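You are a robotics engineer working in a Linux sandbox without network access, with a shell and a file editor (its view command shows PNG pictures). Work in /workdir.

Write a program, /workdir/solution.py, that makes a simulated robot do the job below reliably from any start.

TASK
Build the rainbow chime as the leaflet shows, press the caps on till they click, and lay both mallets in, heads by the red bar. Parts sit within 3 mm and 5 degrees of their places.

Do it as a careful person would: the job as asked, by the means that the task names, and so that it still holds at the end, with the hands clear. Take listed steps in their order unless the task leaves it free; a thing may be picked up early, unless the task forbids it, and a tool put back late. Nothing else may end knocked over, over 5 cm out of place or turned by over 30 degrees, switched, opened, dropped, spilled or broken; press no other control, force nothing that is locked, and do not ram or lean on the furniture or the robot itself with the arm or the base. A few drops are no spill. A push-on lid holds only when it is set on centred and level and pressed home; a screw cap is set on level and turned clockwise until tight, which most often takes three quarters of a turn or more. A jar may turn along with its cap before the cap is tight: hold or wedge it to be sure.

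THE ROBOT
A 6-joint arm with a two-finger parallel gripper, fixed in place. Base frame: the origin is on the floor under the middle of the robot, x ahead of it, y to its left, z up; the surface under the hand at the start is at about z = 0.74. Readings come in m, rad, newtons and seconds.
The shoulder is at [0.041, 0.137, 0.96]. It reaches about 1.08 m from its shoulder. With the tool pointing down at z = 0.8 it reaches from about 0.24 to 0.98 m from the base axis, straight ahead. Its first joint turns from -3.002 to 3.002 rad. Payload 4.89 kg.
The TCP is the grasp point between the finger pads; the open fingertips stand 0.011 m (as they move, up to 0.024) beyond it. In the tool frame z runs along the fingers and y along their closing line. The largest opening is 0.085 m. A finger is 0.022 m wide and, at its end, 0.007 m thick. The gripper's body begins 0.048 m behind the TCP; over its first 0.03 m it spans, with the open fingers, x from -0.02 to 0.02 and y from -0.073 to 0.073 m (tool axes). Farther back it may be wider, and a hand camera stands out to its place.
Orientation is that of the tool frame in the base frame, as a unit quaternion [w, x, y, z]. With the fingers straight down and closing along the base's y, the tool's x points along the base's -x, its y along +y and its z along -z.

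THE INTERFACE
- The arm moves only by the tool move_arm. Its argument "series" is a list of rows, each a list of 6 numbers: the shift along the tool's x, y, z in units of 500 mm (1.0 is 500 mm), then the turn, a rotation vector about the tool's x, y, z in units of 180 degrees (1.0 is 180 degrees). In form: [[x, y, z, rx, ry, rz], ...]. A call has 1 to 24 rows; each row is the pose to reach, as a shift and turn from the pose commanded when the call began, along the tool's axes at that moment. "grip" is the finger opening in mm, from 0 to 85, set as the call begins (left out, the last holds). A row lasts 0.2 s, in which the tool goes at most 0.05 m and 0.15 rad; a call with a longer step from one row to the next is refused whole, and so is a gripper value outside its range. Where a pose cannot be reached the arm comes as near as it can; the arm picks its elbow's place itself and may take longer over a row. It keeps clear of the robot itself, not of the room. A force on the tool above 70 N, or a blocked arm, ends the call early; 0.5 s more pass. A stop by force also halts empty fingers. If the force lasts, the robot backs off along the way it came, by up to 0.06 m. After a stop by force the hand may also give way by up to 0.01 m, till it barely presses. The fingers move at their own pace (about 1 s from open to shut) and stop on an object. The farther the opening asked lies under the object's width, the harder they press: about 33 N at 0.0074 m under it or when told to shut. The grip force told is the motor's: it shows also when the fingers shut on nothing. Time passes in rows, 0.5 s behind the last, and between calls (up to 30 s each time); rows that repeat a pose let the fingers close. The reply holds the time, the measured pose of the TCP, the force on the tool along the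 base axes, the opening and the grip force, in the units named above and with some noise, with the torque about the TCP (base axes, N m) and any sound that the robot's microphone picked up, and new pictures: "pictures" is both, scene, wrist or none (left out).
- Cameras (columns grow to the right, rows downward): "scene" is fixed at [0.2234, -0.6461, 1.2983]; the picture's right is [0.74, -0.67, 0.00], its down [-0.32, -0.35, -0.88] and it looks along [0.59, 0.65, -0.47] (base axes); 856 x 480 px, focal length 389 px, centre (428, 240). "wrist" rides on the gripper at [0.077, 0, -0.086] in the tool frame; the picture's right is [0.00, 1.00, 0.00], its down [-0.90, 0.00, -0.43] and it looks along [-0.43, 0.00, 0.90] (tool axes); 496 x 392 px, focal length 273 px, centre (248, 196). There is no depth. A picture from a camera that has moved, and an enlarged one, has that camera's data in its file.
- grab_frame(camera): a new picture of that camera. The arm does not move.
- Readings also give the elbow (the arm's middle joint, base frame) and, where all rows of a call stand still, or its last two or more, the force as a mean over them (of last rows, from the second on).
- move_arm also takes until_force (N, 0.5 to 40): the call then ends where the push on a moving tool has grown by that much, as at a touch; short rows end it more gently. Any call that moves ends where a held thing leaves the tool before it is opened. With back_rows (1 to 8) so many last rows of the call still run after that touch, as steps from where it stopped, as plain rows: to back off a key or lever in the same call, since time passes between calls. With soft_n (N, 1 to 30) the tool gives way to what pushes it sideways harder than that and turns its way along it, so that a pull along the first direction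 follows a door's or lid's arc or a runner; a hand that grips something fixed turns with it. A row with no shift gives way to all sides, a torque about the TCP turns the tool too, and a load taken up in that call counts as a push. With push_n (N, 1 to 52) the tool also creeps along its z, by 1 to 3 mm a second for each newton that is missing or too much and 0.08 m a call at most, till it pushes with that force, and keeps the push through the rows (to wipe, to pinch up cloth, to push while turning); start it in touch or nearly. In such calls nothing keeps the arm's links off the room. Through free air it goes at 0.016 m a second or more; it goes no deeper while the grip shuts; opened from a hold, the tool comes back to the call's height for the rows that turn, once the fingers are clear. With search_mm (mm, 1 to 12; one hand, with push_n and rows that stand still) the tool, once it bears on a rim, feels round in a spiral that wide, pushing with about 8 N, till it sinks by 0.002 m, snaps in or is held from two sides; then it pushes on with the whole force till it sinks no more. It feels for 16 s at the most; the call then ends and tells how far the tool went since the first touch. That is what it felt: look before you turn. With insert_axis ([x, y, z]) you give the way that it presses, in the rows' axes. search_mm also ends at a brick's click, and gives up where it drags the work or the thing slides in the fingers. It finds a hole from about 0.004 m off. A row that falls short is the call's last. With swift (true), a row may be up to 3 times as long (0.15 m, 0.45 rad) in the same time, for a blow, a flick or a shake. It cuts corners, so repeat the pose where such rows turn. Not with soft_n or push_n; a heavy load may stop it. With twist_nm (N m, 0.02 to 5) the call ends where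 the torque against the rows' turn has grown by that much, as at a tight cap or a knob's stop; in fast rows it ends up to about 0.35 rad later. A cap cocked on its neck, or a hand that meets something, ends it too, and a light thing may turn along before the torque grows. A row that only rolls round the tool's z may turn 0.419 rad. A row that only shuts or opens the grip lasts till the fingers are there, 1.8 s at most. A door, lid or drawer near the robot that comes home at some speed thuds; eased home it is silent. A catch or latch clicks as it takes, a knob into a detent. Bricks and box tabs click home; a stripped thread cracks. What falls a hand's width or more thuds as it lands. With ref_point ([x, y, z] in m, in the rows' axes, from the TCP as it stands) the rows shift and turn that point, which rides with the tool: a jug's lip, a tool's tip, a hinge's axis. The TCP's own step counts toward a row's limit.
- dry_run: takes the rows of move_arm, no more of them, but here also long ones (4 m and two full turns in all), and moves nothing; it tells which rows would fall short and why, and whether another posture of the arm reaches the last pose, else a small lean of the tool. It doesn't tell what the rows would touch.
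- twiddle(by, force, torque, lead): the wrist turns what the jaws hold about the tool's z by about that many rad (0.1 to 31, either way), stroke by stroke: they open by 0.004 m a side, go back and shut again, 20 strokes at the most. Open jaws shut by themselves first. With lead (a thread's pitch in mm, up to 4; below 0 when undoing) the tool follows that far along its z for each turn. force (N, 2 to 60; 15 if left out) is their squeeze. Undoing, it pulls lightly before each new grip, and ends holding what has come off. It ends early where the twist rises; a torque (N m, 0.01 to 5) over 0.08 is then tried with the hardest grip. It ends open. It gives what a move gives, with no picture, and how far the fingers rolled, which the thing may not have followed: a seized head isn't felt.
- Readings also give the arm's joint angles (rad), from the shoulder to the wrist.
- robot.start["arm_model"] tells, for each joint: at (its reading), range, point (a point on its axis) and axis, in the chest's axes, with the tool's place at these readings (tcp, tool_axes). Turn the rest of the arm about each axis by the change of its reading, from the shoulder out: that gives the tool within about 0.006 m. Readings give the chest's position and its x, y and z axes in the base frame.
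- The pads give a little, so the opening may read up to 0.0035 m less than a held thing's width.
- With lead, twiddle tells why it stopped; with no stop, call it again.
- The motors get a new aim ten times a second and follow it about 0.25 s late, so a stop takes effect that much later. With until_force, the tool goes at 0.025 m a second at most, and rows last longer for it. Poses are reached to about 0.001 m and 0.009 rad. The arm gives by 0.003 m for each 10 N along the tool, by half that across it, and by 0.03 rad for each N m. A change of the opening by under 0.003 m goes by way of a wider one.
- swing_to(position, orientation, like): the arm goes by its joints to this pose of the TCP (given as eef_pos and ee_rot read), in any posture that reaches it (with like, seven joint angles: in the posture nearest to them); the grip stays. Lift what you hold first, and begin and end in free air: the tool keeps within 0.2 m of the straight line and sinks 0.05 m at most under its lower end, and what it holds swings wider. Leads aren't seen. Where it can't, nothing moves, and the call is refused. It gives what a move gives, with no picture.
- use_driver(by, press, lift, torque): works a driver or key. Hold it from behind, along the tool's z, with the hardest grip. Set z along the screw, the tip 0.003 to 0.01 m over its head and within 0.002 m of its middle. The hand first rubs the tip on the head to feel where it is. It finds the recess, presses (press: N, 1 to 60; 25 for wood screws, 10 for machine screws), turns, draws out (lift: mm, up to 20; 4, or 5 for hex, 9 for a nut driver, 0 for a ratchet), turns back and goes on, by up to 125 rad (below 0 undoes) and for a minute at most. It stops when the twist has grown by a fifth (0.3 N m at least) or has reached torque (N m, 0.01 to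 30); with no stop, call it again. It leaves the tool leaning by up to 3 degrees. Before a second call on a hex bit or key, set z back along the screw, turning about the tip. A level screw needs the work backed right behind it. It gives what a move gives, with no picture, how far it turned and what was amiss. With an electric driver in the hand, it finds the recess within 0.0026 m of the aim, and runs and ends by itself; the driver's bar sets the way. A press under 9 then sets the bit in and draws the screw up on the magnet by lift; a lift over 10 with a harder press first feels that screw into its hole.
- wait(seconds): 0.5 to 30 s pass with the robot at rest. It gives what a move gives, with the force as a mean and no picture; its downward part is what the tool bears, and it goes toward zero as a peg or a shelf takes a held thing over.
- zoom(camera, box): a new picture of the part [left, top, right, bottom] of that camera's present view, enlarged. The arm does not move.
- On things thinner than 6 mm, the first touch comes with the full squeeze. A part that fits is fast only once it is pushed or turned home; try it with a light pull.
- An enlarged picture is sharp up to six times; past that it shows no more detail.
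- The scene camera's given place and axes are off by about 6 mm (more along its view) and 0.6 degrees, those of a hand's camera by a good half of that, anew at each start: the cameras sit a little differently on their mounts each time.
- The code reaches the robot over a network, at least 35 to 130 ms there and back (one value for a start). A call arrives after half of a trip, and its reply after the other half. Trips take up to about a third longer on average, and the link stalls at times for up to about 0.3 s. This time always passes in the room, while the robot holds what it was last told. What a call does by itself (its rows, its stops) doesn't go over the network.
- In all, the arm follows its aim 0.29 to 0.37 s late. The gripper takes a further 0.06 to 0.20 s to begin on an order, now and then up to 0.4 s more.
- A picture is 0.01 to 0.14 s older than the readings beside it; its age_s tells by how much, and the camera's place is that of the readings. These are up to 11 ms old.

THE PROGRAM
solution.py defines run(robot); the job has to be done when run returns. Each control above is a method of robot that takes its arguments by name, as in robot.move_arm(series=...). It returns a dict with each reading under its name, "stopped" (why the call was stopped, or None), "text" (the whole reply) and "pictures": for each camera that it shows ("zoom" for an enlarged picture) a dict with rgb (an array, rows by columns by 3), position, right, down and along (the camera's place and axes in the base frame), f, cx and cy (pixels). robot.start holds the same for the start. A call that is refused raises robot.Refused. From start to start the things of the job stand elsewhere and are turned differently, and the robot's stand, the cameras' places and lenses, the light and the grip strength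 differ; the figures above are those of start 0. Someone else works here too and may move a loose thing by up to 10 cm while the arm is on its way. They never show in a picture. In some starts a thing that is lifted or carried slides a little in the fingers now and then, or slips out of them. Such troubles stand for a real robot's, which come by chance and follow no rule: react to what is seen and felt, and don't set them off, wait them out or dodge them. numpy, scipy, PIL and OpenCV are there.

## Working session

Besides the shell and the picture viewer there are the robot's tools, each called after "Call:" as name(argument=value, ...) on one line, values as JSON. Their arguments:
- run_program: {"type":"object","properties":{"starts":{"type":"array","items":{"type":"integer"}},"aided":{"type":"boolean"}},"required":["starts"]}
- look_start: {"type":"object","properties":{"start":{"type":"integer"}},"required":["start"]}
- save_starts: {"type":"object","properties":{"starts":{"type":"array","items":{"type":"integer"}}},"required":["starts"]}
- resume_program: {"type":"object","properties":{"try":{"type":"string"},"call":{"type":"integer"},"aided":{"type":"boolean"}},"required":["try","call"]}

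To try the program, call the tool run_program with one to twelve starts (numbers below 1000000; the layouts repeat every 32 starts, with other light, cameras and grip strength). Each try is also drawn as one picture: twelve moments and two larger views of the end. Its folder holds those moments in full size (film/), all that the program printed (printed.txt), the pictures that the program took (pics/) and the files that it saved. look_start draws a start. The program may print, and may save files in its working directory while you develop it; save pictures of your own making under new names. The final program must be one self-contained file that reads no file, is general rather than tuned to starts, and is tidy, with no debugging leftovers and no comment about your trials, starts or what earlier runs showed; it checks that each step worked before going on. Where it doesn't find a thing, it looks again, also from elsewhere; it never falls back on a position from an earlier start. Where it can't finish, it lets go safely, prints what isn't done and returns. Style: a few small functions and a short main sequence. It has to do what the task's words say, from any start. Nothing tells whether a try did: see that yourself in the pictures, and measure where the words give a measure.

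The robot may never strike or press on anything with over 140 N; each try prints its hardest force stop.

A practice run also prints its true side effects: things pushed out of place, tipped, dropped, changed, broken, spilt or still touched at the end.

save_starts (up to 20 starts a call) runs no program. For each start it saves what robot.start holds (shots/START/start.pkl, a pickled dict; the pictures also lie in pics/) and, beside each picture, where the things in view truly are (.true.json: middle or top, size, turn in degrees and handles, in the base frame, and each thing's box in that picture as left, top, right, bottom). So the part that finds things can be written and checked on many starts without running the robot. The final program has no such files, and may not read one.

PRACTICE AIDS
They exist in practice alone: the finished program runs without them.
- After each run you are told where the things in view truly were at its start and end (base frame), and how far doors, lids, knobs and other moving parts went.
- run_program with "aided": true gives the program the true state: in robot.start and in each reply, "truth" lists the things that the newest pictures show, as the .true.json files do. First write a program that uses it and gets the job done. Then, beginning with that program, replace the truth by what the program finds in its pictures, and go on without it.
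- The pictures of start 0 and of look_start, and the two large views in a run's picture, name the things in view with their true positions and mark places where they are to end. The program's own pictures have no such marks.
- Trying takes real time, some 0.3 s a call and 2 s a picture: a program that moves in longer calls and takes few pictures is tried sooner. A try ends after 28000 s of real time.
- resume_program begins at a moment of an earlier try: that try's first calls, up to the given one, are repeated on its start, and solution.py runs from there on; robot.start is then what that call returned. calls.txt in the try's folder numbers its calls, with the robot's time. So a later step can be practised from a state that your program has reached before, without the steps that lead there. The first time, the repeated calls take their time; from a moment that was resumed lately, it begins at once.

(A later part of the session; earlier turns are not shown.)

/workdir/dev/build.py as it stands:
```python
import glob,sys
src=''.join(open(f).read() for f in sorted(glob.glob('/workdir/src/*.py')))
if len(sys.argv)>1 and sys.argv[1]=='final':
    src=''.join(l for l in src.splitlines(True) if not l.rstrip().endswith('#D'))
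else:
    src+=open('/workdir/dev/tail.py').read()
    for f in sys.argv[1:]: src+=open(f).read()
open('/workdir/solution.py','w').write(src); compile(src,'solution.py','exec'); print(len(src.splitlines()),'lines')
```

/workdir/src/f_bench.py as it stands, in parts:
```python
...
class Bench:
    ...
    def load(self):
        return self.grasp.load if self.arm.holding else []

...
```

```bash
cd /workdir; cat src/e_*.py src/f_*.py
```

```text
# ---------------------------------------------------------------- choosing grasps

def either_way(*sizes):
    return [0] + [sign * size for size in sizes for sign in (1, -1)]


LEANS = either_way(6, 12, 18, 24, 30, 35, 40, 45, 55)
ROLLS = either_way(4, 8, 12, 16, 20, 25)
STANCES = [DOWN @ spin(X, roll) @ spin(Y, lean) for lean in LEANS for roll in either_way(20, 35)]
PLAY = 11               # how much wider than a part the fingers open to take it
BACK = pose(-Z * 35)    # from the grip back to where the hand looks at the part


def cloud(shape, frame, pitch=5):
    """Points spread over the shape's upper faces."""
    def steps(values):
        return np.linspace(values.min(), values.max(), int(np.ptp(values) / pitch) + 2)
    return apply(frame, np.vstack([box(steps(s[:, 0]), steps(s[:, 1]), [s[:, 2].max()]) for s in shape.solids]))


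def clearances(tool, solids, points):
    """How far the box round each of these solids of the tool frame keeps from the points."""
    local = apply(inv(tool), points[norm(points - tool[:3, 3], axis=1) < 330]).T.copy()
    for solid in solids:
        yield np.maximum(solid.min(0)[:, None] - local, local - solid.max(0)[:, None]).max(0).min(initial=99)


@dataclass
class Grasp:
    shape: Shape
    hold: np.ndarray    # the part's pose in the tool frame
    jaw: np.ndarray     # the closing line in the part's frame
    width: float
    cost: float

    @property
    def load(self):
        return self.shape.at(self.hold)

    def hand(self, play):
        return fingers(self.width)[::5] + fingers(self.width + play) + BODY


def grasps(shape, frame, chance):
    """All the ways to hold the part as it lies, the plainest first; chance shuffles the order somewhat."""
    ways = []
    for jaw in np.vstack([shape.jaws, -np.array(shape.jaws)]):
        closing, level = frame[:3, :3] @ jaw, np.eye(4)
        if abs(closing[2]) > .55:
            continue
        along = unit(np.cross(Z, closing))
        level[:3, :3] = np.c_[along, closing, np.cross(along, closing)]
        width = np.ptp((shape.solids[0] if shape is MALLET else shape.corners) @ jaw)
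        clumsy = 6 * (width > 40) + abs(jaw[2]) * (2 + 25 * norm(jaw[:2])) + chance * RANDOM.random()
        for lean, roll, less, shift in itertools.product(LEANS, [0] if shape is CAP else ROLLS, (0, 1, 2.5, 4, 6), either_way(.5, 1)):
            cost = (lean / 18) ** 2 + (roll / (15 if shape is MALLET else 7)) ** 2 + less ** 2 / 8 + 7 * abs(shift)
            ways.append((cost + clumsy + chance * RANDOM.random(), jaw, level, width, lean, roll, less, shift))
    for cost, jaw, level, width, lean, roll, less, shift in sorted(ways, key=lambda way: way[0]):
        slope, is_long = np.sin(lean * DEG), shape.size[0] * (1 - abs(jaw[0])) > 40
        across = np.clip(np.clip(-16 * slope, -8, 8) + 8 * shift * (not is_long), -8, 8)
        depth = shape.dip - less - 11 * abs(slope) - across * slope
        if depth - abs(np.sin(roll * DEG)) * width / 2 > -1:
            middle = apply(frame, X * (shape.grip + is_long * shift * shape.size[0] / 4))
            pinch = np.array([across + depth * slope, 0, fingertip(width) - depth * np.cos(lean * DEG)])
            tool = pose(middle) @ level @ spin(X, roll) @ spin(Y, lean) @ pose(-pinch)
            yield Grasp(shape, inv(tool) @ frame, jaw, width, cost)


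def awkwardness(tool):
    stretch, _, _, roll = posture(tool)
    return (roll / 2) ** 2 + 8 * (1 + tool[2, 2]) + max(stretch - 795, 0) / 10


def stance(grasp):
    """The tool pose that best sets the held part down upright, or at least on its side, at the origin: (cost, pose)."""
    ups = np.array([tool[2, :3] for tool in STANCES]).T
    part, hand = [(np.vstack(solids) @ ups).min(0) for solids in (grasp.load, grasp.hand(2 * PLAY))]
    floor = np.minimum(part, hand - 1)
    balance = np.arctan2(*grasp.shape.size[1:]) / DEG
    tilts = np.arccos(np.clip(grasp.hold[:3, 2] @ ups, -1, 1)) / DEG
    costs = np.interp(tilts, (balance - 30, balance - 14, balance, 110, 135), (0, 6, 40, 42, 80))
    costs += (part - floor) ** 2 / 2 + 16 * (1 + ups[2]) + 10 * ups[1] ** 2
    tool = STANCES[costs.argmin()]
    return costs.min(), pose(np.r_[-(tool @ grasp.hold)[:2, 3], -floor[costs.argmin()]]) @ tool


# ---------------------------------------------------------------- the bench: what is where

SURVEY = [(520, -32, 0), (520, 0, 0), (520, 32, 0), (700, 26, 0), (700, 0, 0), (700, -26, 0),
          (800, -28, 20), (800, -12, 20), (800, 18, 20)]    # the hand's distance, heading and outward lean
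SIGHTS = [(0, 0, 0), (0, 22, 0), (-55, 10, -14), (-100, 0, 12), (-40, -8, 14),
          (40, -8, -14), (100, 0, -12), (55, 10, 14)]       # the hand's yaw, lean and sideways lean
MIDDLE = np.array([780, 0, TABLE])
FLOORS = (0, 18, 32, 48)                                    # heights of table, base, rails and bars


class Unfinished(Exception):
    pass


class Bench:
    """Knows the base, the leaflet and the parts built in so far, and takes the hand round them."""

    def __init__(self, arm):
        self.arm, self.grasp, self.base, self.leaflet = arm, None, None, np.zeros((0, 3))
        self.views, self.leads, self.done = [], defaultdict(list), []

    @property
    def table(self):
        return TABLE if self.base is None else self.base[2, 3] - BASE.stand

    @property
    def centre(self):
        """The point of the table under the middle of the base."""
        return apply(self.base, -40 * Y - BASE.stand * Z)

    @property
    def load(self):
        return self.grasp.load if self.arm.holding else []

    def screens(self, height):
        """The solids of the chime and of the held part that reach above this height."""
        solids = [solid for place in FIXTURES + self.done for solid in place.shape.at(self.base @ place.frame)]
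        solids += [apply(self.arm.tool, solid) for solid in self.load]
        return [solid for solid in solids if solid[:, 2].max() > height + 3]

    def screens_of(self, shape, frame):
        return self.screens(frame[2, 3] + shape.size[2] / 2)

    def obstacles(self):
        return np.vstack([self.leaflet] + [cloud(place.shape, self.base @ place.frame) for place in FIXTURES + self.done])

    def is_free(self, tool, hand, obstacles, margin):
        return (reachable(tool) and lowest(tool, hand) > self.table + .5 + margin
                and all(room > margin for room in clearances(tool, hand, obstacles)))

    def travel(self, tool, opening=85):
        """Go to above the pose, over the things on the table and round the leaflet. An empty hand opens."""
        arm, hand = self.arm, fingers(self.arm.opening) + BODY + self.load
        ends = [drawn_in(raised(end, max(self.table + 78 - lowest(end, hand), 0))) for end in (arm.aim, tool)]
        room = min([30] + [min(clearances(end, hand, self.leaflet)) - 3 for end in ends])
        shares = np.linspace(0, 1, 9)
        for bulge in range(0, 300, 30):
            way = [drawn_in(pose(-X * bulge * min(1, 4 * share, 4 - 4 * share)) @ step)
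                   for share, step in zip(shares, between(*ends, shares))]
            if min(min(clearances(step, hand, self.leaflet)) for step in way) > room:
                break
        if ends[0][2, 3] > arm.aim[2, 3] + 5 and not arm.move(ends[0]):
            return False
        return arm.move(*(way if bulge else ends)[1:], **({} if arm.holding else {"grip": float(opening)}))

    def outlook(self, point, distance, sights):
        """Go to the first of the sights that shows the point from this far, in reach and clear of the leaflet."""
        for yaw, lean, side in sights:
            tool = spin(Z, np.arctan2(point[1], point[0]) / DEG + yaw) @ DOWN @ spin(Y, -lean) @ spin(X, side)
            tool[:3, 3] = point - tool[:3, :3] @ (np.array([77, 0, -86]) + distance * np.array([-.24, 0, .97]))
            if reachable(tool) and min(clearances(tool, fingers(85) + BODY + self.load, self.leaflet)) > 25:
                return self.travel(tool)

    def look(self, point, distance, sides=(0,)):
        self.outlook(point, distance, itertools.product((0, 25, -25, 60, -60), (0, 10, 20, 30, 40), sides))
        return self.arm.picture()

    def survey(self):
        self.views = []
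        for distance, heading, lean in SURVEY:
            self.travel(spin(Z, heading) @ pose((distance, 0, 1060)) @ DOWN @ spin(Y, -lean))
            self.views.append(self.arm.picture())


# ---------------------------------------------------------------- finding the base and the leaflet

def fit_base(bench, view, spread, tries):
    return fit(BASE, view, bench.base, spread, tries, bench.screens(bench.base[2, 3] + 7), enough=.6)


def find_base(bench, views, centre, radius):
    """Spot the base in the views and measure it from nearer. Once known, it keeps its height and rough heading."""
    known, floor = bench.base, np.r_[centre[:2], bench.table + BASE.stand]
    spread = (8, 8, 6, .5, .5, 3) if known is None else (8, 8, .1, .02, .02, 3)
    for _, guess in spot(BASE, views, floor, radius)[:3]:
        view, fits = bench.look(apply(guess, -40 * Y), 340), []
        for frame in guess, guess @ pose(-80 * Y, Z * np.pi):
            if known is None or frame[:3, 0] @ known[:3, 0] > 0:
                bench.base = frame
                fits.append(fit_base(bench, view, spread, 40))
        frame, support = best_of(fits)
        note("base", show(frame), [round(f[1], 2) for f in fits])  #D
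        bench.base = frame if support > .45 else known
        if support > .45:
            return True
    return False


def follow_base(bench):
    """Measure the base anew from above, and look for it if it was moved."""
    frame, support = fit_base(bench, bench.look(bench.centre, 340), (1.5, 1.5, .1, .02, .02, .4), 12)
    note("overview", gap(bench.base, frame) / np.repeat([1, DEG], 3), round(support, 2))  #D
    if support > .55:
        bench.base = frame
    elif not find_base(bench, [bench.look(bench.centre, 420)], bench.centre, 160):
        bench.survey()
        if not find_base(bench, bench.views, MIDDLE, 350):
            raise Unfinished("the base is lost from sight")


def find_leaflet(bench):
    """The leaflet stands behind the base; unless it is seen, it is taken to stand right against it."""
    behind = np.array([apply(bench.base, BASE.corners)[:, 0].max() + 35, bench.base[1, 3], bench.table])
    seen = [frame for _, frame in spot(LEAFLET_FOOT, bench.views, behind, 100) if abs(frame[1, 0]) > .9]
    foot = seen[0] if seen else pose(behind, Z * 90 * DEG)
    foot = foot @ spin(Z, 180 * (foot[0, 1] < 0))
    bench.leaflet = cloud(LEAFLET, foot @ pose(-15 * Y, X * 70 * DEG), 15)
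    note("leaflet", len(seen), show(foot))  #D


def calibrate(bench):
    """Find the camera's true mount from views of the base at many angles. False if they do not agree."""
    seen = []
    for yaw, lean, side in SIGHTS:
        if bench.outlook(apply(bench.base, -25 * Y), 240, [(yaw, lean, side), (yaw, lean + 15, side)]):
            view = bench.arm.picture()
            frame, support = fit_base(bench, view, (5, 5, 4, .7, .7, 1), 40)
            note("calib", yaw, show(frame), round(support, 2))  #D
            if support > .45:
                seen.append(match(BASE, frame, view, view.hidden(bench.screens(bench.base[2, 3] + 7)), 2))
    if len(seen) < 5:
        return False
    level = pose(bench.base[:3, 3], Z * np.arctan2(bench.base[1, 0], bench.base[0, 0]))
    step, spread = np.zeros(12), np.array([9, 9, 9, 1e-3, 1e-3, .03] + [9] * 3 + [.02] * 3)
    for slack in (20, 5, 1, .4, .4):
        step = solve(seen, lambda s: nudged(level, s[:6]), step, spread, slack)
    miss = np.median(abs(misses(seen, nudged(level, step[:6]), step[6:])))
    note("mount", step[6:9], step[9:] * 1e3, "base", show(nudged(level, step[:6])), "median px", round(miss, 3))  #D
    if miss < .3:
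        bench.base = nudged(level, step[:6])
        bench.arm.mount[:] = bench.arm.mount @ pose(step[6:9], step[9:])
    return miss < .3


def get_bearings(bench):
    for _ in range(4):
        bench.base = None
        bench.survey()
        if find_base(bench, bench.views, MIDDLE, 350):
            find_leaflet(bench)
            if calibrate(bench):
                return find_leaflet(bench)
    raise Unfinished("the base was not found")


# ---------------------------------------------------------------- finding a loose part

def is_buried(shape, frame, obstacles):
    """Whether a good part of the shape's footprint lies under the obstacles."""
    points = apply(inv(frame), obstacles)
    over = (abs(points[:, :2]) < shape.size[:2] / 2).all(1) & (points[:, 2] > 0)
    return over.sum() * 5 ** 2 > .3 * shape.size[:2].prod()


def candidates(bench, shape, views, centre, radius, floors=FLOORS):
    """Rough poses, best first, of the parts of this shape that are neither built in nor noted for later."""
    built = [bench.base @ place.frame for place in bench.done if place.shape is shape]
    screens, obstacles = [solid for frame in built for solid in shape.at(frame)], bench.obstacles()
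    found = [(score + .1 * (floor == shape.stand), frame) for floor in {shape.stand, *floors}
             for score, frame in spot(shape, views, np.r_[centre[:2], bench.table + floor], radius, screens)]
    found = [(score, frame) for score, frame in sorted(found, key=lambda item: -item[0])
             if is_apart(frame[:3, 3], bench.leads[shape]) and not is_buried(shape, frame, obstacles)]
    note("spot", shape.name, [(round(s, 2), *f[:3, 3].round()) for s, f in found[:8]])  #D
    return [frame for _, frame in found]


def is_apart(point, others):
    return all(norm((point - other)[:2]) > 18 for other in others)


def is_loose(bench, shape, frame):
    """Whether a loose part can lie so: not in the table, not in the base and not at a filled place."""
    in_base = (abs(apply(inv(bench.base), frame[:3, 3]) - (0, -40, -15)) < (*BASE.size[:2] / 2 + 1, 15)).all()
    return (lowest(frame, shape.solids) > bench.table - 4.5 and not in_base
            and not any(is_at(shape, frame, bench.base @ place.frame, 6) for place in bench.done))


def inspect(bench, shape, point):
    """Look at the point from two sides. Gives the pose of the loose part there, a wide view and near ones, or None."""
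    wides, nears = [], []
    for sides in (0,), (22, -22):
        wides.append(bench.look(point, max(220, 1.2 * shape.size[0]), sides))
        guesses = candidates(bench, shape, wides, point, 40)
        guesses.sort(key=lambda frame: norm((frame[:3, 3] - point)[:2]) > 25)
        if not guesses:
            return None
        point = guesses[0][:3, 3]
        nears.append(bench.arm.picture(apply(guesses[0], shape.corners * 1.15)))
    frame, support = recognise(shape, nears, guesses[:3], partial(bench.screens_of, shape))
    frame, support = best_twin(shape, nears, (frame, support), bench.screens_of(shape, frame))
    if shape is not CAP:
        support *= min(colour_share(shape, frame, view) for view in wides)
    note("inspect", shape.name, show(frame), round(support, 2))  #D
    if support > shape.sure and is_loose(bench, shape, frame):
        return frame, wides[0], nears


def leads(bench, shape):
    """Points where a loose part may lie: those of the last survey, then the base and those of new surveys."""
    noted = bench.leads[shape]
    left = sum(place.shape is shape and place not in bench.done for step in STEPS for place in step)
    for spare in (0, 2, 6):
        if spare:
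            yield bench.centre
            bench.survey()
        if not noted:
            found = [frame[:3, 3] for frame in candidates(bench, shape, bench.views, MIDDLE, 560, ())[:left + spare]]
            noted += found if spare else sorted(found, key=norm)
        while noted:
            yield noted.pop(0)


def find(bench, shape, points):
    """What inspect gives for the first loose part of this shape at or round one of the points; or None."""
    noted = bench.leads[shape]
    for point in points:
        found, tried = inspect(bench, shape, point), []
        for frame in [] if found else candidates(bench, shape, [bench.look(point, 400)], point, 170):
            if not found and len(tried) < 3 and is_apart(frame[:3, 3], tried):
                tried.append(frame[:3, 3])
                found = inspect(bench, shape, tried[-1])
        if found:
            noted[:] = [lead for lead in noted if is_apart(lead, [found[0][:3, 3]])]
            return found


def fallen_cap(bench):
    """The point, in the base's frame, where a cap shows down between the bars and the rails; or None."""
    grid, screens = box(range(-140, 141, 2), range(-20, 21, 2), [8]).reshape(-1, 21, 3), bench.screens(bench.base[2, 3] + 17)
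    views = [bench.look(bench.base[:3, 3], 260, [side]) for side in (-25, 0, 25)]
    maps = [from_above([view], [likeness(view, SHADED_WHITE)], apply(bench.base, grid), screens) for view in views]
    white = cv2.blur(np.max(maps, axis=0), (5, 5))
    note("channel", round(white.max(), 2), grid.reshape(-1, 3)[white.argmax()])  #D
    return grid.reshape(-1, 3)[white.argmax()] if white.max() > .3 else None


def is_at(shape, frame, goal, tolerance):
    """Whether the part is within so many mm, and twice as many degrees, of the goal."""
    gaps = [gap(goal @ turn, frame) * (1, 1, 1, 1, 1, shape is not CAP) for turn in shape.turns]
    return any(norm(miss[:3]) < tolerance and norm(miss[3:]) < 2 * tolerance * DEG for miss in gaps)


def is_seated(bench, place):
    """Whether the part is seen at its place, from where the hand is or else from nearer."""
    shape, goal, fits = place.shape, bench.base @ place.frame, []
    for nearer in (False, True):
        if nearer:
            bench.look(goal[:3, 3], max(220, shape.size[0]))
        view = bench.arm.picture(apply(goal, shape.corners))
        fits.append(best_twin(shape, [view], fit(shape, view, goal, (1.5, 1.5, .5, 1, 1, 1), 10, enough=.55)))
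        frame, support = fits[-1]
        note("seated", gap(goal, frame) / np.repeat([1, DEG], 3), round(support, 2), shape.name)  #D
        if support > .5 and is_at(shape, frame, goal, 2.5):
            return True
    frame, support = best_of(fits)
    return support > .36 and is_at(shape, frame, goal, 2.5)
```

```bash
cd /workdir; cat src/g_*.py; cat dev/tail.py; cat dev/hook_drop.py; cat dev/odd.py; ls runs | tail -12
```

```text
# ---------------------------------------------------------------- planning how to handle a part

def clutter(bench, shape, frame, view):
    """Points over whatever lies round the part and is neither the chime nor bare table."""
    grid = floor_grid(np.r_[frame[:2, 3], bench.table + 8], 140, 4).reshape(-1, 3)
    own = cv2.dilate(view.cover(shape.at(frame)), np.ones((9, 9), np.uint8))
    filled = (likeness(view, GREY) < .4) & (own == 0) & (view.hidden(bench.screens(0)) == 0)
    return grid[sample(np.uint8(filled), view.project(grid)) > 0] + Z * 14


def seat(bench, grasp, place, obstacles, margin):
    """The handiest turn in which the hand can set the part at its place: (cost, turn), or None."""
    options = []
    for turn in grasp.shape.turns:
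        tool = bench.base @ place.frame @ turn @ inv(grasp.hold)
        if reachable(raised(tool, grasp.shape.entry + 8)):
            options.append((awkwardness(tool) + (grasp.shape is STRIP) * 20 * abs(turn[2, 1]), tool, turn))
    for cost, tool, turn in sorted(options, key=lambda option: option[0]):
        if bench.is_free(tool, grasp.hand(7), obstacles, margin):
            return cost, turn


def plan(bench, shape, frame, around, place, chance):
    """The best grasp that works where the part lies and at its place or, without a place, on the table; or None."""
    obstacles, on_table = bench.obstacles(), lowest(frame, shape.solids) < bench.table + 5
    best, least = None, 3 * chance + (50 if place else 150)
    for grasp in grasps(shape, frame, chance):
        if grasp.cost > least:
            break
        tool, hand = frame @ inv(grasp.hold), grasp.hand(PLAY)
        cost = grasp.cost + awkwardness(tool) + (0 if place else stance(grasp)[0])
        if cost < least and reachable(raised(tool, 20)) and bench.is_free(tool, hand, obstacles, .5):
            room = min(clearances(tool, hand, around))
            cost += np.inf if on_table and room < 2 else np.clip(8 - room, 0, 12) ** 2 / 15
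            if place and cost < least:
                cost += (seat(bench, grasp, place, obstacles, 1) or [np.inf])[0]
            if cost < least:
                best, least = grasp, cost
    note("plan", shape.name, bool(place), *([show(frame @ inv(best.hold) @ DOWN), best.jaw, round(best.cost, 1), round(least, 1)] if best else []))  #D
    return best


def parking(bench, grasp):
    """The tool pose that sets the held part down on the roomiest bare spot beside the base."""
    grid = floor_grid(bench.centre, 480, 8)
    bare = from_above(bench.views, [likeness(view, GREY) for view in bench.views], grid, bench.screens(0)) > .5
    filled = np.vstack([grid[~bare] + Z * 5, grid[~bare] + Z * 25, bench.obstacles()])
    room = np.minimum(8 * cv2.distanceTransform(np.uint8(bare), cv2.DIST_L2, 3), 70)
    merit = room - abs(norm(grid[..., :2], axis=-1) - 650) / 6 - norm(grid - bench.centre, axis=-1) / 12
    merit[(abs(grid - bench.centre) > (200, 420, 1)).any(-1)] = -np.inf
    spots = grid[::4, ::4].reshape(-1, 3)[np.argsort(-merit[::4, ::4].ravel())[:12]]
    upright, solids = stance(grasp)[1], grasp.hand(2 * PLAY) + grasp.load
    return max((pose(point) @ spin(Z, yaw) @ upright for point in spots for yaw in range(0, 360, 20)),
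               key=lambda tool: min(25, *clearances(tool, solids, filled)) - awkwardness(tool) + 99 * reachable(tool))


def way_out(bench, shape, frame, around):
    """The level shift that takes the part to where there is most room round its middle, without running into things."""
    walls = np.vstack([bench.obstacles(), around])
    walls = walls[walls[:, 2] > lowest(frame, shape.solids) + 3] * (1, 1, 0) + Z * frame[2, 3]

    def merit(shift):
        rooms = [min(clearances(pose(shift * share) @ frame, shape.solids, walls)) for share in np.linspace(0, 1, 9)]
        room = norm(walls - frame[:3, 3] - shift, axis=1).min(initial=50)
        return room + 10 * min(min(rooms) - min(rooms[0], 5), 0) - norm(shift) / 15

    return max(np.vstack([circle(0, 0, 0, length, 48) for length in (20, 35, 60, 100)]), key=merit)


# ---------------------------------------------------------------- handling a part

def take(bench, grasp, frame, views):
    """Grip the part and lift it. False if it was not there, is not held or is caught on something."""
    arm, shape, tool = bench.arm, grasp.shape, frame @ inv(grasp.hold)
    if not (bench.travel(tool @ BACK, grasp.width + PLAY) and arm.creep(tool @ BACK, 10, 25)):
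        return False
    near, screens = arm.picture(apply(frame, shape.corners)), bench.screens_of(shape, frame)
    again, support = fit(shape, near, frame, (2, 2, .3, .5, .5, 2), 12, screens)
    both, agreed = fit_all(shape, views + [near], again, (2, 2, 3, .3, .3, 2), 3, screens)
    note("pregrasp", gap(frame, again)[:3], round(support, 2), gap(frame, both) / np.repeat([1, DEG], 3), round(agreed, 2))  #D
    tool = (both if agreed > .8 * support and norm(gap(again, both)[:3]) < 4 else again) @ inv(grasp.hold)
    tool = raised(tool, max(bench.table + .7 - lowest(tool, grasp.hand(PLAY)), 0))
    if support < .33 or min(clearances(tool, grasp.hand(PLAY), bench.obstacles())) < -1.5:
        return False
    arm.move(tool @ BACK)
    arm.settle(tool @ BACK, 0)
    if arm.creep(tool, 10, 20):
        arm.settle(tool, 0)
    elif gap(arm.tool, tool)[2] < 3.5:
        arm.move(arm.tool @ pose(-Z), stride=2)
    else:
        note("blocked on the way down", gap(tool, arm.tool)[:3])  #D
        arm.move(tool @ BACK)
        return False
    arm.grip(0)
    bench.grasp, grasp.hold = grasp, pose(gap(arm.tool, tool)[:3] * (1, 0, 1)) @ grasp.hold
    note("gripped", round(arm.opening, 1), arm.squeeze, gap(tool, arm.tool)[:3], arm.force)  #D
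    tool = arm.aim
    if arm.holding and -3.5 < arm.opening - grasp.width < 1.6:
        if arm.creep(raised(tool, max(20, shape.entry + 5)), 8, 25) and arm.force[2] > -4:
            return True
        arm.move(tool, stride=5)
    let_go(arm, grasp.width + PLAY, arm.aim @ BACK)
    return False


def measure(arm, grasp):
    """Update the part's pose in the fingers from a picture. False if it is not seen there."""
    shape, axes = grasp.shape, arm.tool[:3, :3]
    if not arm.holding:
        return False
    view = arm.picture(apply(arm.tool @ grasp.hold, shape.corners))
    closing = grasp.hold[:3, :3] @ grasp.jaw
    square = nudged(grasp.hold, np.r_[0, 0, 0, np.cross(closing, Y * np.sign(closing[1]))])
    fits = [fit(shape, view, arm.tool @ hold, (1.5, .6, 1, 1.5, 1.5, .5), 5, axes=axes)
            for hold in [square] + [grasp.hold] * int(abs(closing[1]) < .999)]
    frame, support = best_of(fits)
    if support < .65:
        view = arm.picture(apply(arm.tool @ grasp.hold, shape.corners * 1.5))
        slid = fit(shape, view, frame, (6, .6, 4, 2, 10, .5), 60, axes=axes, enough=.65)
        note("wide hold", round(support, 2), round(slid[1], 2))  #D
        frame, support = slid if slid[1] > support + .06 else (frame, support)
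    note("hold", gap(pose(), inv(arm.tool) @ frame @ inv(grasp.hold))[3:] / DEG, (inv(arm.tool) @ frame - grasp.hold)[:3, 3], [round(f[1], 2) for f in fits], round(support, 2), round(arm.opening, 1))  #D
    if support > .3:
        grasp.hold = inv(arm.tool) @ frame
    return support > .3


def insert(arm, shape, tool):
    """Lower the held part from over its seat. True if it went all the way down and, if it is a cap, clicked."""
    def short():
        return arm.tool[2, 3] - tool[2, 3]

    arm.move(raised(tool, shape.entry + 2), stride=1.5)
    arm.settle(raised(tool, shape.entry + 2), shape.size[0] / 2)
    note("entry", gap(raised(tool, shape.entry + 2), arm.tool) / np.repeat([1, DEG], 3))  #D
    arm.heard = ""
    arm.creep(raised(tool, -4), 6, 5)
    note("sunk", arm.tool[:3, 3] - tool[:3, 3], arm.force, arm.heard)  #D
    if short() > 4.5:
        arm.feel()
        note("felt", arm.tool[:3, 3] - tool[:3, 3], arm.force, arm.heard)  #D
    if shape is not CAP:
        return arm.holding and short() < (4 if shape is MALLET else 2.5)
    for force in (14, 24):
        if short() < 4.5 and "snap" not in arm.heard:
            arm.creep(raised(tool, -force * .7), force, 4)
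            note("pressed", arm.tool[:3, 3] - tool[:3, 3], arm.force, arm.heard)  #D
    return "snap" in arm.heard


def put(bench, grasp, place):
    """Carry the held part to its place, seat it and let go. False if that failed."""
    arm, entry, checked = bench.arm, grasp.shape.entry, False

    def tool(height=0):
        return raised(bench.base @ place.frame @ found[1] @ inv(grasp.hold), height)

    for _ in range(4):
        found = seat(bench, grasp, place, bench.obstacles(), -1)
        if not (found and arm.holding and bench.travel(tool(entry + 12))):
            return False
        frame, support = fit_base(bench, arm.picture(), (1, 1, .1, .02, .02, .2), 12)
        note("base check", gap(bench.base, frame) / np.repeat([1, DEG], 3), round(support, 2))  #D
        if support > .4 and norm((frame - bench.base) @ place.frame[:, 3]) < 1.5:
            bench.base = frame
        elif support < .4 or not checked:
            follow_base(bench)
            checked = True
            continue
        if not (arm.creep(tool(entry + 9), 8, 25) and measure(arm, grasp)):
            return False
        if bench.is_free(tool(), grasp.hand(7), bench.obstacles(), -1.5):
            if insert(arm, grasp.shape, tool()):
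                let_go(arm, grasp.width + 7, raised(arm.aim, 35))
                return True
            arm.move(raised(arm.aim, entry + 8), stride=5)
            follow_base(bench)
            checked = True
    return False


def let_go(arm, opening, away):
    arm.grip(min(opening, 85))
    arm.move(away, stride=12)


def park(bench, grasp):
    """Set the held part down on the table, as upright as the hand can, to take it anew."""
    arm, tool = bench.arm, parking(bench, grasp)
    note("park", show(tool @ DOWN), "part", show(tool @ grasp.hold), round(tilt(tool @ grasp.hold)))  #D
    bench.travel(tool)
    if arm.creep(raised(tool, 8), 6, 25):
        arm.creep(raised(tool, -2), 3, 8)
    note("parked", arm.tool[:3, 3] - tool[:3, 3], arm.force)  #D
    let_go(arm, arm.opening + 2 * PLAY, arm.aim @ BACK)


def drag(bench, shape, frame, shift):
    """Press the shut fingers on a part that lies too hemmed in to be gripped, and slide it along."""
    arm, obstacles = bench.arm, bench.obstacles()
    top = np.r_[frame[:2, 3], apply(frame, shape.corners)[:, 2].max() + 1]
    tools = [pose(top) @ spin(Z, yaw) @ DOWN @ spin(Y, lean) @ pose((-11 * np.sign(lean), 0, -fingertip(0)))
             for yaw in range(0, 360, 15) for lean in either_way(15, 30)]
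    for tool in sorted(tools, key=awkwardness):
        if all(bench.is_free(end, fingers(0) + BODY, obstacles, 0) for end in (tool, pose(shift) @ tool)):
            note("drag", shape.name, show(tool @ DOWN), shift)  #D
            if bench.travel(tool, 0) and arm.creep(raised(tool, 4), 4, 25):
                arm.creep(raised(tool, -12), 3, 6)
                arm.follow(in_steps([arm.aim, arm.aim, pose(shift) @ arm.aim], 3), push_n=5)
                note("dragged", arm.tool[:3, 3] - tool[:3, 3], arm.force)  #D
            return arm.move(raised(arm.aim, 30), stride=12)


# ---------------------------------------------------------------- the job

def dig_out(bench):
    """Yields where a cap lies once it is got out from under the bars, if one has fallen there."""
    point = fallen_cap(bench)
    if point is None:
        return
    for bar_place, cap_place in zip(*STEPS[1:3]):
        if cap_place not in bench.done and abs(bar_place.frame[0, 3] - point[0]) < 45:
            bench.done.remove(bar_place)
            fetch(bench, bar_place.shape, [apply(bench.base, bar_place.frame[:3, 3])])
            bench.survey()
    aside = fetch(bench, CAP, [apply(bench.base, point)])
    build(bench, STEPS[1])
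    yield aside


def fetch(bench, shape, first, place=None):
    """Fetch a part, looking first at the given points, and build it in or, without a place, lay it aside.

    One that lies badly is put right first. Gives the point where a part was laid aside.
    """
    arm = bench.arm
    for attempt in range(14):
        fallen = dig_out(bench) if attempt and place and shape is CAP else ()
        found = find(bench, shape, itertools.chain(first, fallen, leads(bench, shape)))
        if not found:
            raise Unfinished(f"no loose {shape.name} was found")
        frame, wide, nears = found
        around = clutter(bench, shape, frame, wide)
        direct = place and tilt(frame) < 35 and plan(bench, shape, frame, around, place, attempt)
        grasp = direct or plan(bench, shape, frame, around, None, attempt)
        if not grasp:
            drag(bench, shape, frame, way_out(bench, shape, frame, around))
        elif take(bench, grasp, frame, nears) and direct and measure(arm, grasp) and put(bench, grasp, place):
            return bench.done.append(place)
        note("TROUBLE", shape.name, arm.opening, show(arm.tool @ DOWN))  #D
        if was_held := arm.holding:
            park(bench, grasp)
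        first = [np.r_[(arm.tool @ inv(BACK))[:2, 3], bench.table + 10], bench.centre]
        if was_held and not place:
            return first[0]
    raise Unfinished(f"the {shape.name} would not go in")


def build(bench, step):
    """Fill the places of one step of the leaflet, then check them all and redo those that are amiss."""
    if bench.done:
        bench.survey()
    for redo in (False, True, True):
        for place in step:
            if place not in bench.done:
                fetch(bench, place.shape, [apply(bench.base, place.frame[:3, 3])] * redo, place)
        follow_base(bench)
        amiss = [place for place in step if not is_seated(bench, place)]
        bench.done = [place for place in bench.done if place not in amiss]
        if not amiss:
            return
    raise Unfinished(f"the {amiss[0].shape.name} does not stay in its place")


def run(robot):
    bench = Bench(Arm(robot))
    try:
        get_bearings(bench)
        for step in STEPS:
            build(bench, step)
    except (Unfinished, robot.Refused) as reason:
        if bench.arm.holding:
            park(bench, bench.grasp)
        left = [place.shape.name for step in STEPS for place in step if place not in bench.done]
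        print(f"Stopped: {reason}. Not built in: {', '.join(left)}.")
    bench.travel(bench.arm.aim)


# ---- development only
import pickle, time, traceback, sys
np.set_printoptions(precision=2, suppress=True, linewidth=250, legacy='1.25')
LOG, NOTES_, FITS, STATE = [], [], [], {'t': 0, 'pics': 0}
def show(T):
    return np.r_[T[:3, 3], Rotation.from_matrix(T[:3, :3]).as_euler('xyz', degrees=True)].round(1)
def note(*a):
    NOTES_.append(f"{STATE['t']:6.1f} c{len(LOG) - 1} p{STATE['pics'] - 1} " + ' '.join(str(x) for x in a))
_view_init = View.__init__
def _vi(self, *a):
    _view_init(self, *a); self.id = STATE['pics'] - 1
View.__init__ = _vi
_POOL = {}
def _share(screens):
    return [_POOL.setdefault(x.tobytes(), np.float32(x)) for x in screens]
def _keepfit(shape, views, guess, spread, tries, screens, out, by, **k):
    if by not in ('fit_all', '<listcomp>') or 'axes' in k:
        FITS.append(dict(shape=shape.name, views=[v.id for v in views], guess=guess, spread=spread, tries=tries, screens=_share(screens), k=k, out=out,
                         mount=views[0].mount.copy(), by=by))
    return out
_fit, _fit_all = fit, fit_all
def fit(shape, view, guess, spread, tries, screens=(), **k):
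    return _keepfit(shape, [view], guess, spread, tries, screens, _fit(shape, view, guess, spread, tries, screens, **k), sys._getframe(1).f_code.co_name, **k)
def fit_all(shape, views, guess, spread, tries, screens=()):
    return _keepfit(shape, views, guess, spread, tries, screens, _fit_all(shape, views, guess, spread, tries, screens), sys._getframe(1).f_code.co_name)
class Spy:
    def __init__(s, robot):
        s.r, s.start, s.Refused = robot, robot.start, robot.Refused
        s.keep('start', {}, robot.start)
    def keep(s, name, k, r):
        d = {a: b for a, b in r.items() if a not in ('pictures', 'text')}
        d['call'], d['args'] = name, k
        d['pictures'] = {c: {**p, 'rgb': cv2.imencode('.jpg', p['rgb'], [cv2.IMWRITE_JPEG_QUALITY, 96, cv2.IMWRITE_JPEG_SAMPLING_FACTOR, cv2.IMWRITE_JPEG_SAMPLING_FACTOR_444])[1]} for c, p in r.get('pictures', {}).items() if c != 'scene'}
        STATE['pics'] += len(d['pictures']); STATE['t'] = r.get('clock', STATE['t']); LOG.append(d)
        if r.get('stopped') and 'as much as was asked' not in r['stopped']: note('STOP', r['stopped'][:150])
        if r.get('heard') and r['heard'] != 'snap': note('HEARD', r['heard'])
    def __getattr__(s, name):
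        def call(**k):
            r = getattr(s.r, name)(**k); s.keep(name, k, r); return r
        return call
_run = run
def run(robot):
    t = time.process_time()
    try: _run(Spy(robot))
    except Exception: note('CRASH', traceback.format_exc()); print(traceback.format_exc()[-600:])
    finally:
        note('end cpu', round(time.process_time() - t))
        pickle.dump((LOG, FITS), open('log.pkl', 'wb')); open('notes.txt', 'w').write('\n'.join(NOTES_) + '\n')
        print('troubles', sum('TROUBLE' in n for n in NOTES_), 'calls', len(LOG))


# ---- development only: let chosen parts fall during the carry, to practise picking them up again
DROPS = None
_put = put
def put(bench, grasp, place):
    global DROPS
    arm = bench.arm
    if DROPS is None:
        R = np.random.default_rng(int(abs(bench.base[:3, 3].sum()) * 1000))
        DROPS = {'R': R, 'left': [step[i] for step, n in zip(STEPS, COUNTS) for i in R.permutation(len(step))[:n]]}
    if place not in DROPS['left']:
        return _put(bench, grasp, place)
    DROPS['left'].remove(place)
    found = seat(bench, grasp, place, bench.obstacles(), -1)
    hand = fingers(arm.opening) + BODY + bench.load
    ends = [drawn_in(raised(e, max(bench.table + 78 - lowest(e, hand), 0))) for e in (arm.aim, bench.base @ place.frame @ found[1] @ inv(grasp.hold))]
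    arm.move(ends[0])
    rows = [drawn_in(r) for r in in_steps(ends, 42)]
    k = int(DROPS['R'].uniform(*SHARE) * len(rows))
    if k: arm.follow(rows[:k])
    arm.follow((rows[k:] + rows[-1:] * 2)[:2], grip=float(min(grasp.width + 25, 85)))
    note('DROP', place.shape.name, k, 'of', len(rows), 'over', apply(inv(bench.base), arm.tool[:3, 3]).round())
    return False
COUNTS, SHARE = (1, 2, 2, 1, 1), (.1, 1)
import sys,re,glob,numpy as np
def nums(s): return [float(x) for x in re.findall(r'-?\d+\.?\d*(?:e-?\d+)?',s)]
W=int(sys.argv[2]) if len(sys.argv)>2 else 125
for d in sorted(glob.glob(f'/workdir/runs/{sys.argv[1]}*/notes.txt')):
    print('==',d.split('/')[-2]); part=''; low=0
    for l in open(d):
        w=l.split(); 
        if len(w)<4 or not w[1].startswith('c'): print(l[:150].rstrip()); continue
        k=w[3]; n=nums(' '.join(w[4:])); odd=k in('TROUBLE','STOP','HEARD','felt','CRASH','blocked','!','park','DROP','end','FAILED')
        if k=='STOP' and 'it sank' in l: odd=False
        if k=='plan': part=w[4]; odd='False' in l or len(n)<3 or n[-1]>14
        if k=='base' and w[4]!='check': odd=float(w[0])>50
        if k=='base' and w[4]=='check': odd=max(map(abs,n[:2]))>1.2 or n[6]<.5
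        if k=='overview': odd=max(map(abs,n[:2]))>1 or n[6]<.6
        if k=='hold': odd=max(map(abs,n[3:6]))>2.5 or abs(n[1])>4 or abs(n[2])>2 or n[-2]<.5
        if k=='pregrasp': odd=max(map(abs,n[:2]))>2 or n[3]<.5
        if k=='seated': odd=max(map(abs,n[:3]))>1.8 or n[6]<.45
        if k=='inspect':
            odd=.36<n[-1]<.55; low+=n[-1]<=.36
        if k=='pressed': odd='snap' not in l
        if k=='end': l=l.strip()+f' low inspects {low}'
        if odd: print(part[:6].ljust(6),re.sub(r' +',' ',l.strip())[:W])
015_start37
015_start38
016_start33
016_start39
016_start40
016_start41
017_start33
017_start40
017_start42
017_start43
018_start39
018_start43
```

```bash
cd /workdir/dev; python build.py final; cp -r ../src ../tmp/src_1615; ls ../runs/018_start43 | head; grep -n "DROP" ../runs/018_start43/notes.txt; awk '/DROP cap/{n++} n==2' ../runs/018_start43/notes.txt | cut -c1-220 | head -40
```

```text
1234 lines
calls.txt
film
film.png
log.pkl
notes.txt
pics
printed.txt
solution.py
142: 517.6 c359 p125 DROP cap over [-60.   6.  91.]
197: 701.5 c492 p161 DROP cap over [106.   5.  90.]
 701.5 c492 p161 DROP cap over [106.   5.  90.]
 701.5 c492 p161 TROUBLE cap 40.599999999999994 [794.9 220.9 847.7  -0.1  -0.   -1.5]
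 703.1 c494 p162 spot cap []
 705.3 c496 p163 spot cap [(0.52, 659.0, 179.0, 747.0), (0.39, 661.0, 179.0, 765.0), (0.38, 933.0, 385.0, 747.0), (0.37, 661.0, 179.0, 779.0), (0.36, 957.0, 379.0, 747.0), (0.36, 663.0, 181.0, 795.0), (0.33, 911.0, 385.0
 707.7 c498 p164 spot cap [(0.4, 667.0, 181.0, 747.0), (0.33, 635.0, 179.0, 747.0), (0.28, 661.0, 179.0, 765.0), (0.23, 657.0, 179.0, 779.0), (0.2, 653.0, 177.0, 795.0), (0.2, 661.0, 133.0, 747.0), (0.19, 705.0, 181.0, 7
 709.6 c501 p166 spot cap [(0.37, 667.0, 175.0, 747.0), (0.36, 635.0, 177.0, 747.0), (0.33, 661.0, 179.0, 765.0), (0.28, 631.0, 181.0, 765.0), (0.25, 657.0, 181.0, 779.0), (0.24, 699.0, 173.0, 747.0), (0.22, 661.0, 135.0
 709.6 c502 p167 inspect cap [ 661.6  179.6  763.2 -116.    53.2   69.1] 0.34
 715.8 c504 p168 spot cap [(0.39, 935.0, 407.0, 747.0), (0.35, 933.0, 383.0, 747.0), (0.33, 957.0, 377.0, 747.0), (0.32, 907.0, 385.0, 747.0), (0.31, 889.0, 387.0, 747.0), (0.24, 913.0, 377.0, 779.0), (0.24, 921.0, 379.0
 717.7 c507 p170 spot cap [(0.38, 935.0, 405.0, 747.0), (0.37, 965.0, 427.0, 747.0), (0.34, 913.0, 435.0, 747.0), (0.33, 959.0, 377.0, 747.0), (0.33, 889.0, 439.0, 747.0), (0.31, 907.0, 385.0, 747.0), (0.31, 893.0, 387.0
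 717.7 c508 p171 inspect cap [935.  404.3 749.9  -9.7  51.2 -21.8] 0.2
 722.7 c510 p172 spot cap [(0.39, 937.0, 407.0, 747.0), (0.36, 959.0, 377.0, 747.0), (0.35, 933.0, 383.0, 747.0), (0.32, 911.0, 383.0, 747.0), (0.23, 923.0, 379.0, 765.0), (0.23, 947.0, 373.0, 765.0), (0.23, 919.0, 375.0
 724.6 c513 p174 spot cap [(0.41, 935.0, 405.0, 747.0), (0.34, 931.0, 383.0, 747.0), (0.33, 959.0, 377.0, 747.0), (0.3, 913.0, 383.0, 747.0), (0.27, 945.0, 379.0, 747.0), (0.21, 937.0, 419.0, 747.0), (0.19, 925.0, 381.0,
 724.6 c514 p175 inspect cap [967.5 375.8 737.1 175.3  55.2 -10.7] 0.28
 730.7 c516 p176 spot cap []
 732.9 c518 p177 spot cap [(0.35, 688.0, 184.0, 747.0), (0.34, 686.0, 58.0, 747.0), (0.26, 662.0, 184.0, 747.0), (0.25, 1014.0, 248.0, 747.0), (0.22, 690.0, 180.0, 765.0), (0.2, 686.0, 60.0, 765.0), (0.19, 1014.0, 220.0,
 735.5 c520 p178 spot cap [(0.5, 664.0, 180.0, 747.0), (0.34, 660.0, 180.0, 765.0), (0.3, 658.0, 178.0, 779.0), (0.26, 662.0, 138.0, 747.0), (0.25, 696.0, 180.0, 747.0), (0.25, 656.0, 178.0, 795.0), (0.21, 662.0, 152.0, 
 737.4 c523 p180 spot cap [(0.37, 666.0, 176.0, 747.0), (0.36, 632.0, 176.0, 747.0), (0.34, 660.0, 178.0, 765.0), (0.28, 658.0, 182.0, 779.0), (0.26, 630.0, 180.0, 765.0), (0.25, 662.0, 134.0, 747.0), (0.23, 698.0, 176.0
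 737.4 c524 p181 inspect cap [660.9 179.2 770.8 137.2  73.2 -43.1] 0.27
 743.4 c526 p182 spot cap [(0.57, 664.0, 60.0, 747.0), (0.4, 660.0, 60.0, 765.0), (0.36, 658.0, 60.0, 779.0), (0.3, 656.0, 60.0, 795.0), (0.27, 696.0, 60.0, 747.0), (0.26, 662.0, 104.0, 747.0), (0.21, 662.0, 90.0, 747.0)
 745.4 c529 p184 spot cap [(0.38, 664.0, 58.0, 747.0), (0.34, 662.0, 58.0, 765.0), (0.29, 658.0, 62.0, 779.0), (0.27, 632.0, 56.0, 747.0), (0.21, 662.0, 104.0, 747.0), (0.21, 698.0, 58.0, 747.0), (0.18, 630.0, 58.0, 765.
 745.4 c530 p185 inspect cap [661.   59.6 765.3 -63.4  76.  -63.2] 0.34
 751.1 c532 p186 spot cap [(0.41, 666.0, 180.0, 747.0), (0.32, 632.0, 180.0, 747.0), (0.26, 662.0, 180.0, 765.0), (0.24, 696.0, 180.0, 747.0), (0.23, 662.0, 138.0, 747.0), (0.23, 658.0, 178.0, 779.0), (0.18, 654.0, 178.0
 753.1 c535 p188 spot cap [(0.37, 634.0, 176.0, 747.0), (0.37, 668.0, 174.0, 747.0), (0.31, 662.0, 178.0, 765.0), (0.26, 656.0, 182.0, 779.0), (0.25, 632.0, 180.0, 765.0), (0.24, 662.0, 134.0, 747.0), (0.23, 698.0, 174.0
 753.1 c536 p189 inspect cap [659.6 179.7 772.7  17.6  54.2  30.7] 0.32
 762.9 c542 p192 channel 0.08 [-140.  -20.    8.]
 767.3 c544 p193 spot cap [(0.6, 880.0, -250.0, 747.0), (0.4, 876.0, -250.0, 765.0), (0.33, 872.0, -248.0, 779.0), (0.27, 870.0, -248.0, 795.0)]
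 770.2 c547 p195 spot cap [(0.59, 880.0, -252.0, 747.0), (0.39, 878.0, -246.0, 765.0), (0.25, 874.0, -242.0, 779.0), (0.11, 870.0, -248.0, 795.0), (0.09, 876.0, -226.0, 795.0)]
 770.2 c548 p196 inspect cap [ 880.9 -249.6  747.5   -0.2   -0.1    1.7] 0.78
 770.2 c548 p196 plan cap True [ 880.9 -249.6  765.    -0.1    0.   -13.3] [0.26 0.97 0.  ] 0.6 0.6
 774.2 c551 p197 pregrasp [-0.05 -0.2  -0.42] 0.76 [ 0.05 -0.18 -0.51 -0.01  0.02  0.98] 0.78
 785.7 c559 p197 gripped 14.9 31.9 [-0.02 -0.27 -0.17] [-0.3  0.  -0.6]
 787.3 c561 p198 hold [-0.09 -0.04  0.02] [-0.09  0.17  0.06] [0.68] 0.68 14.9
 791.9 c564 p199 base check [-0.48  0.24 -0.02 -0.    0.   -0.02] 0.65
 793.4 c566 p200 hold [ 0.07  0.01 -0.01] [ 0.01 -0.   -0.02] [0.77] 0.77 14.9
 795.6 c567 p200 entry [ 0.24 -0.43 -0.04  0.18  0.15  0.18]
 799.1 c568 p200 sunk [ 0.05 -0.13  0.74] [ 1.5 -0.3  0.6] 
 801.2 c569 p200 pressed [ 0.55  0.17 -0.66] [1.1 0.1 0.6] snap
 807.2 c573 p201 spot cap [(0.63, 868.0, -306.0, 747.0), (0.42, 864.0, -306.0, 765.0), (0.35, 862.0, -306.0, 779.0), (0.27, 858.0, -306.0, 795.0)]
 809.1 c576 p203 spot cap [(0.61, 868.0, -308.0, 747.0), (0.37, 866.0, -304.0, 765.0), (0.24, 862.0, -300.0, 779.0), (0.13, 858.0, -306.0, 795.0), (0.1, 864.0, -282.0, 795.0)]
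 809.1 c577 p204 inspect cap [ 868.5 -306.3  747.    -0.2   -0.2   -2. ] 0.79
```

```bash
cd /workdir/runs/018_start43; ls pics | grep png | sed -n '160,200p' | tr '\n' ' '; python - <<'E'
import pickle,cv2,numpy as np
LOG,F=pickle.load(open('log.pkl','rb'))
P=[p for d in LOG for c,p in d['pictures'].items()]
ims=[cv2.imdecode(P[i]['rgb'],1)[...,::-1] for i in (162,163,176,190,191,192)]
ims=[cv2.resize(i,(620,490)) for i in ims]
cv2.imwrite('/workdir/tmp/m.png',np.vstack([np.hstack(ims[:3]),np.hstack(ims[3:])]))
E
```

```text
385_wrist.png 386_zoom.png 388_wrist.png 389_zoom.png 392_zoom.png 398_zoom.png 405_wrist.png 406_zoom.png 408_wrist.png 410_zoom.png 413_zoom.png 430_wrist.png 431_zoom.png 433_wrist.png 434_zoom.png 437_zoom.png 446_zoom.png 450_wrist.png 452_zoom.png 462_wrist.png 463_zoom.png 465_wrist.png 466_zoom.png 469_zoom.png 477_zoom.png 480_wrist.png 482_zoom.png 493_wrist.png 494_zoom.png 496_wrist.png 497_zoom.png 501_zoom.png 508_zoom.png 511_wrist.png 513_zoom.png 522_wrist.png 523_zoom.png 525_wrist.png 526_zoom.png 530_zoom.png 536_zoom.png 
```

View /workdir/tmp/m.png

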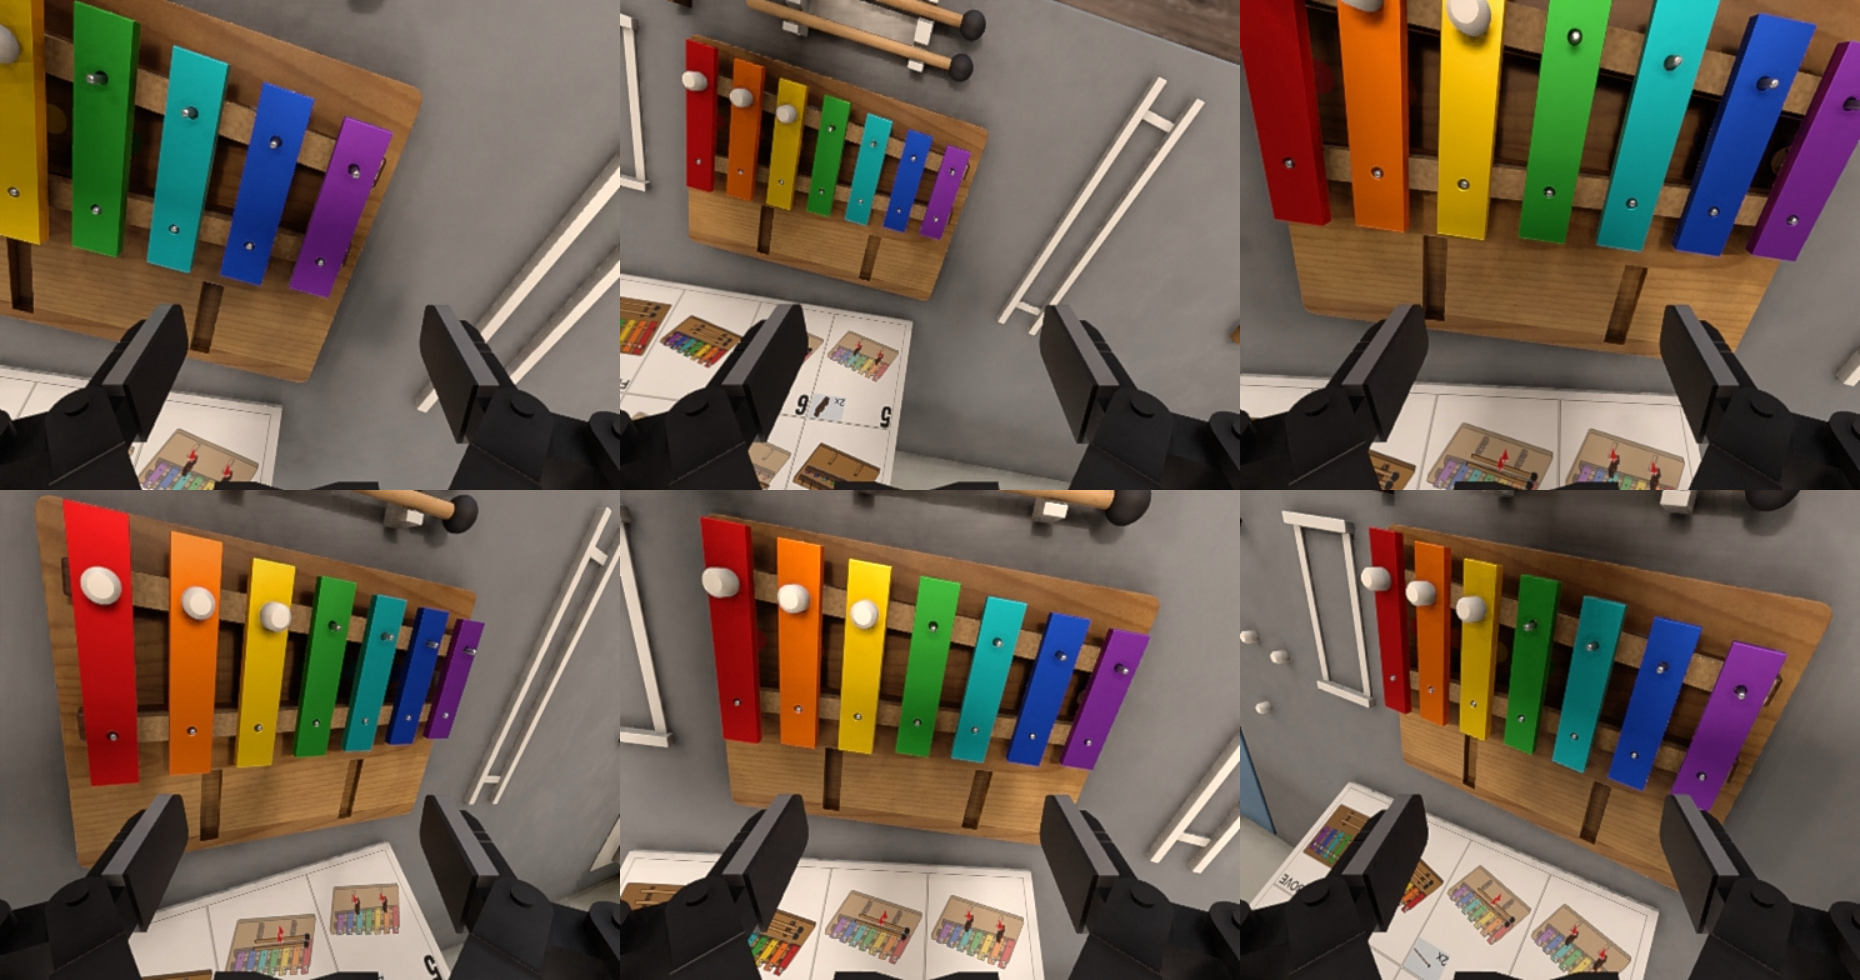

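```bash
cd /workdir/runs/018_start43; python - <<'E'
import pickle,cv2,numpy as np
LOG,F=pickle.load(open('log.pkl','rb'))
P=[p for d in LOG for c,p in d['pictures'].items()]
def crop(i,x,y,r=45):
    im=cv2.imdecode(P[i]['rgb'],1)[...,::-1]
    x=int(x*496/620);y=int(y*392/490); x=min(max(x,r),496-r)
    c=im[y-r:y+r,x-r:x+r].astype(float)/255
    print(i,im[y,x])
    return cv2.resize(np.uint8(255*c**.55),(450,450),interpolation=cv2.INTER_CUBIC)
ims=[crop(176,538,160),crop(162,315,180),crop(191,470,210),crop(192,470,240),crop(190,440,190),crop(162,58,122)]
cv2.imwrite('/workdir/tmp/m.png',np.vstack([np.hstack(ims[:3]),np.hstack(ims[3:])]))
E
```

```text
176 [14 23 40]
162 [13 33 60]
191 [133  39 117]
192 [112  30  96]
190 [25  4 37]
162 [ 3 30 51]
```

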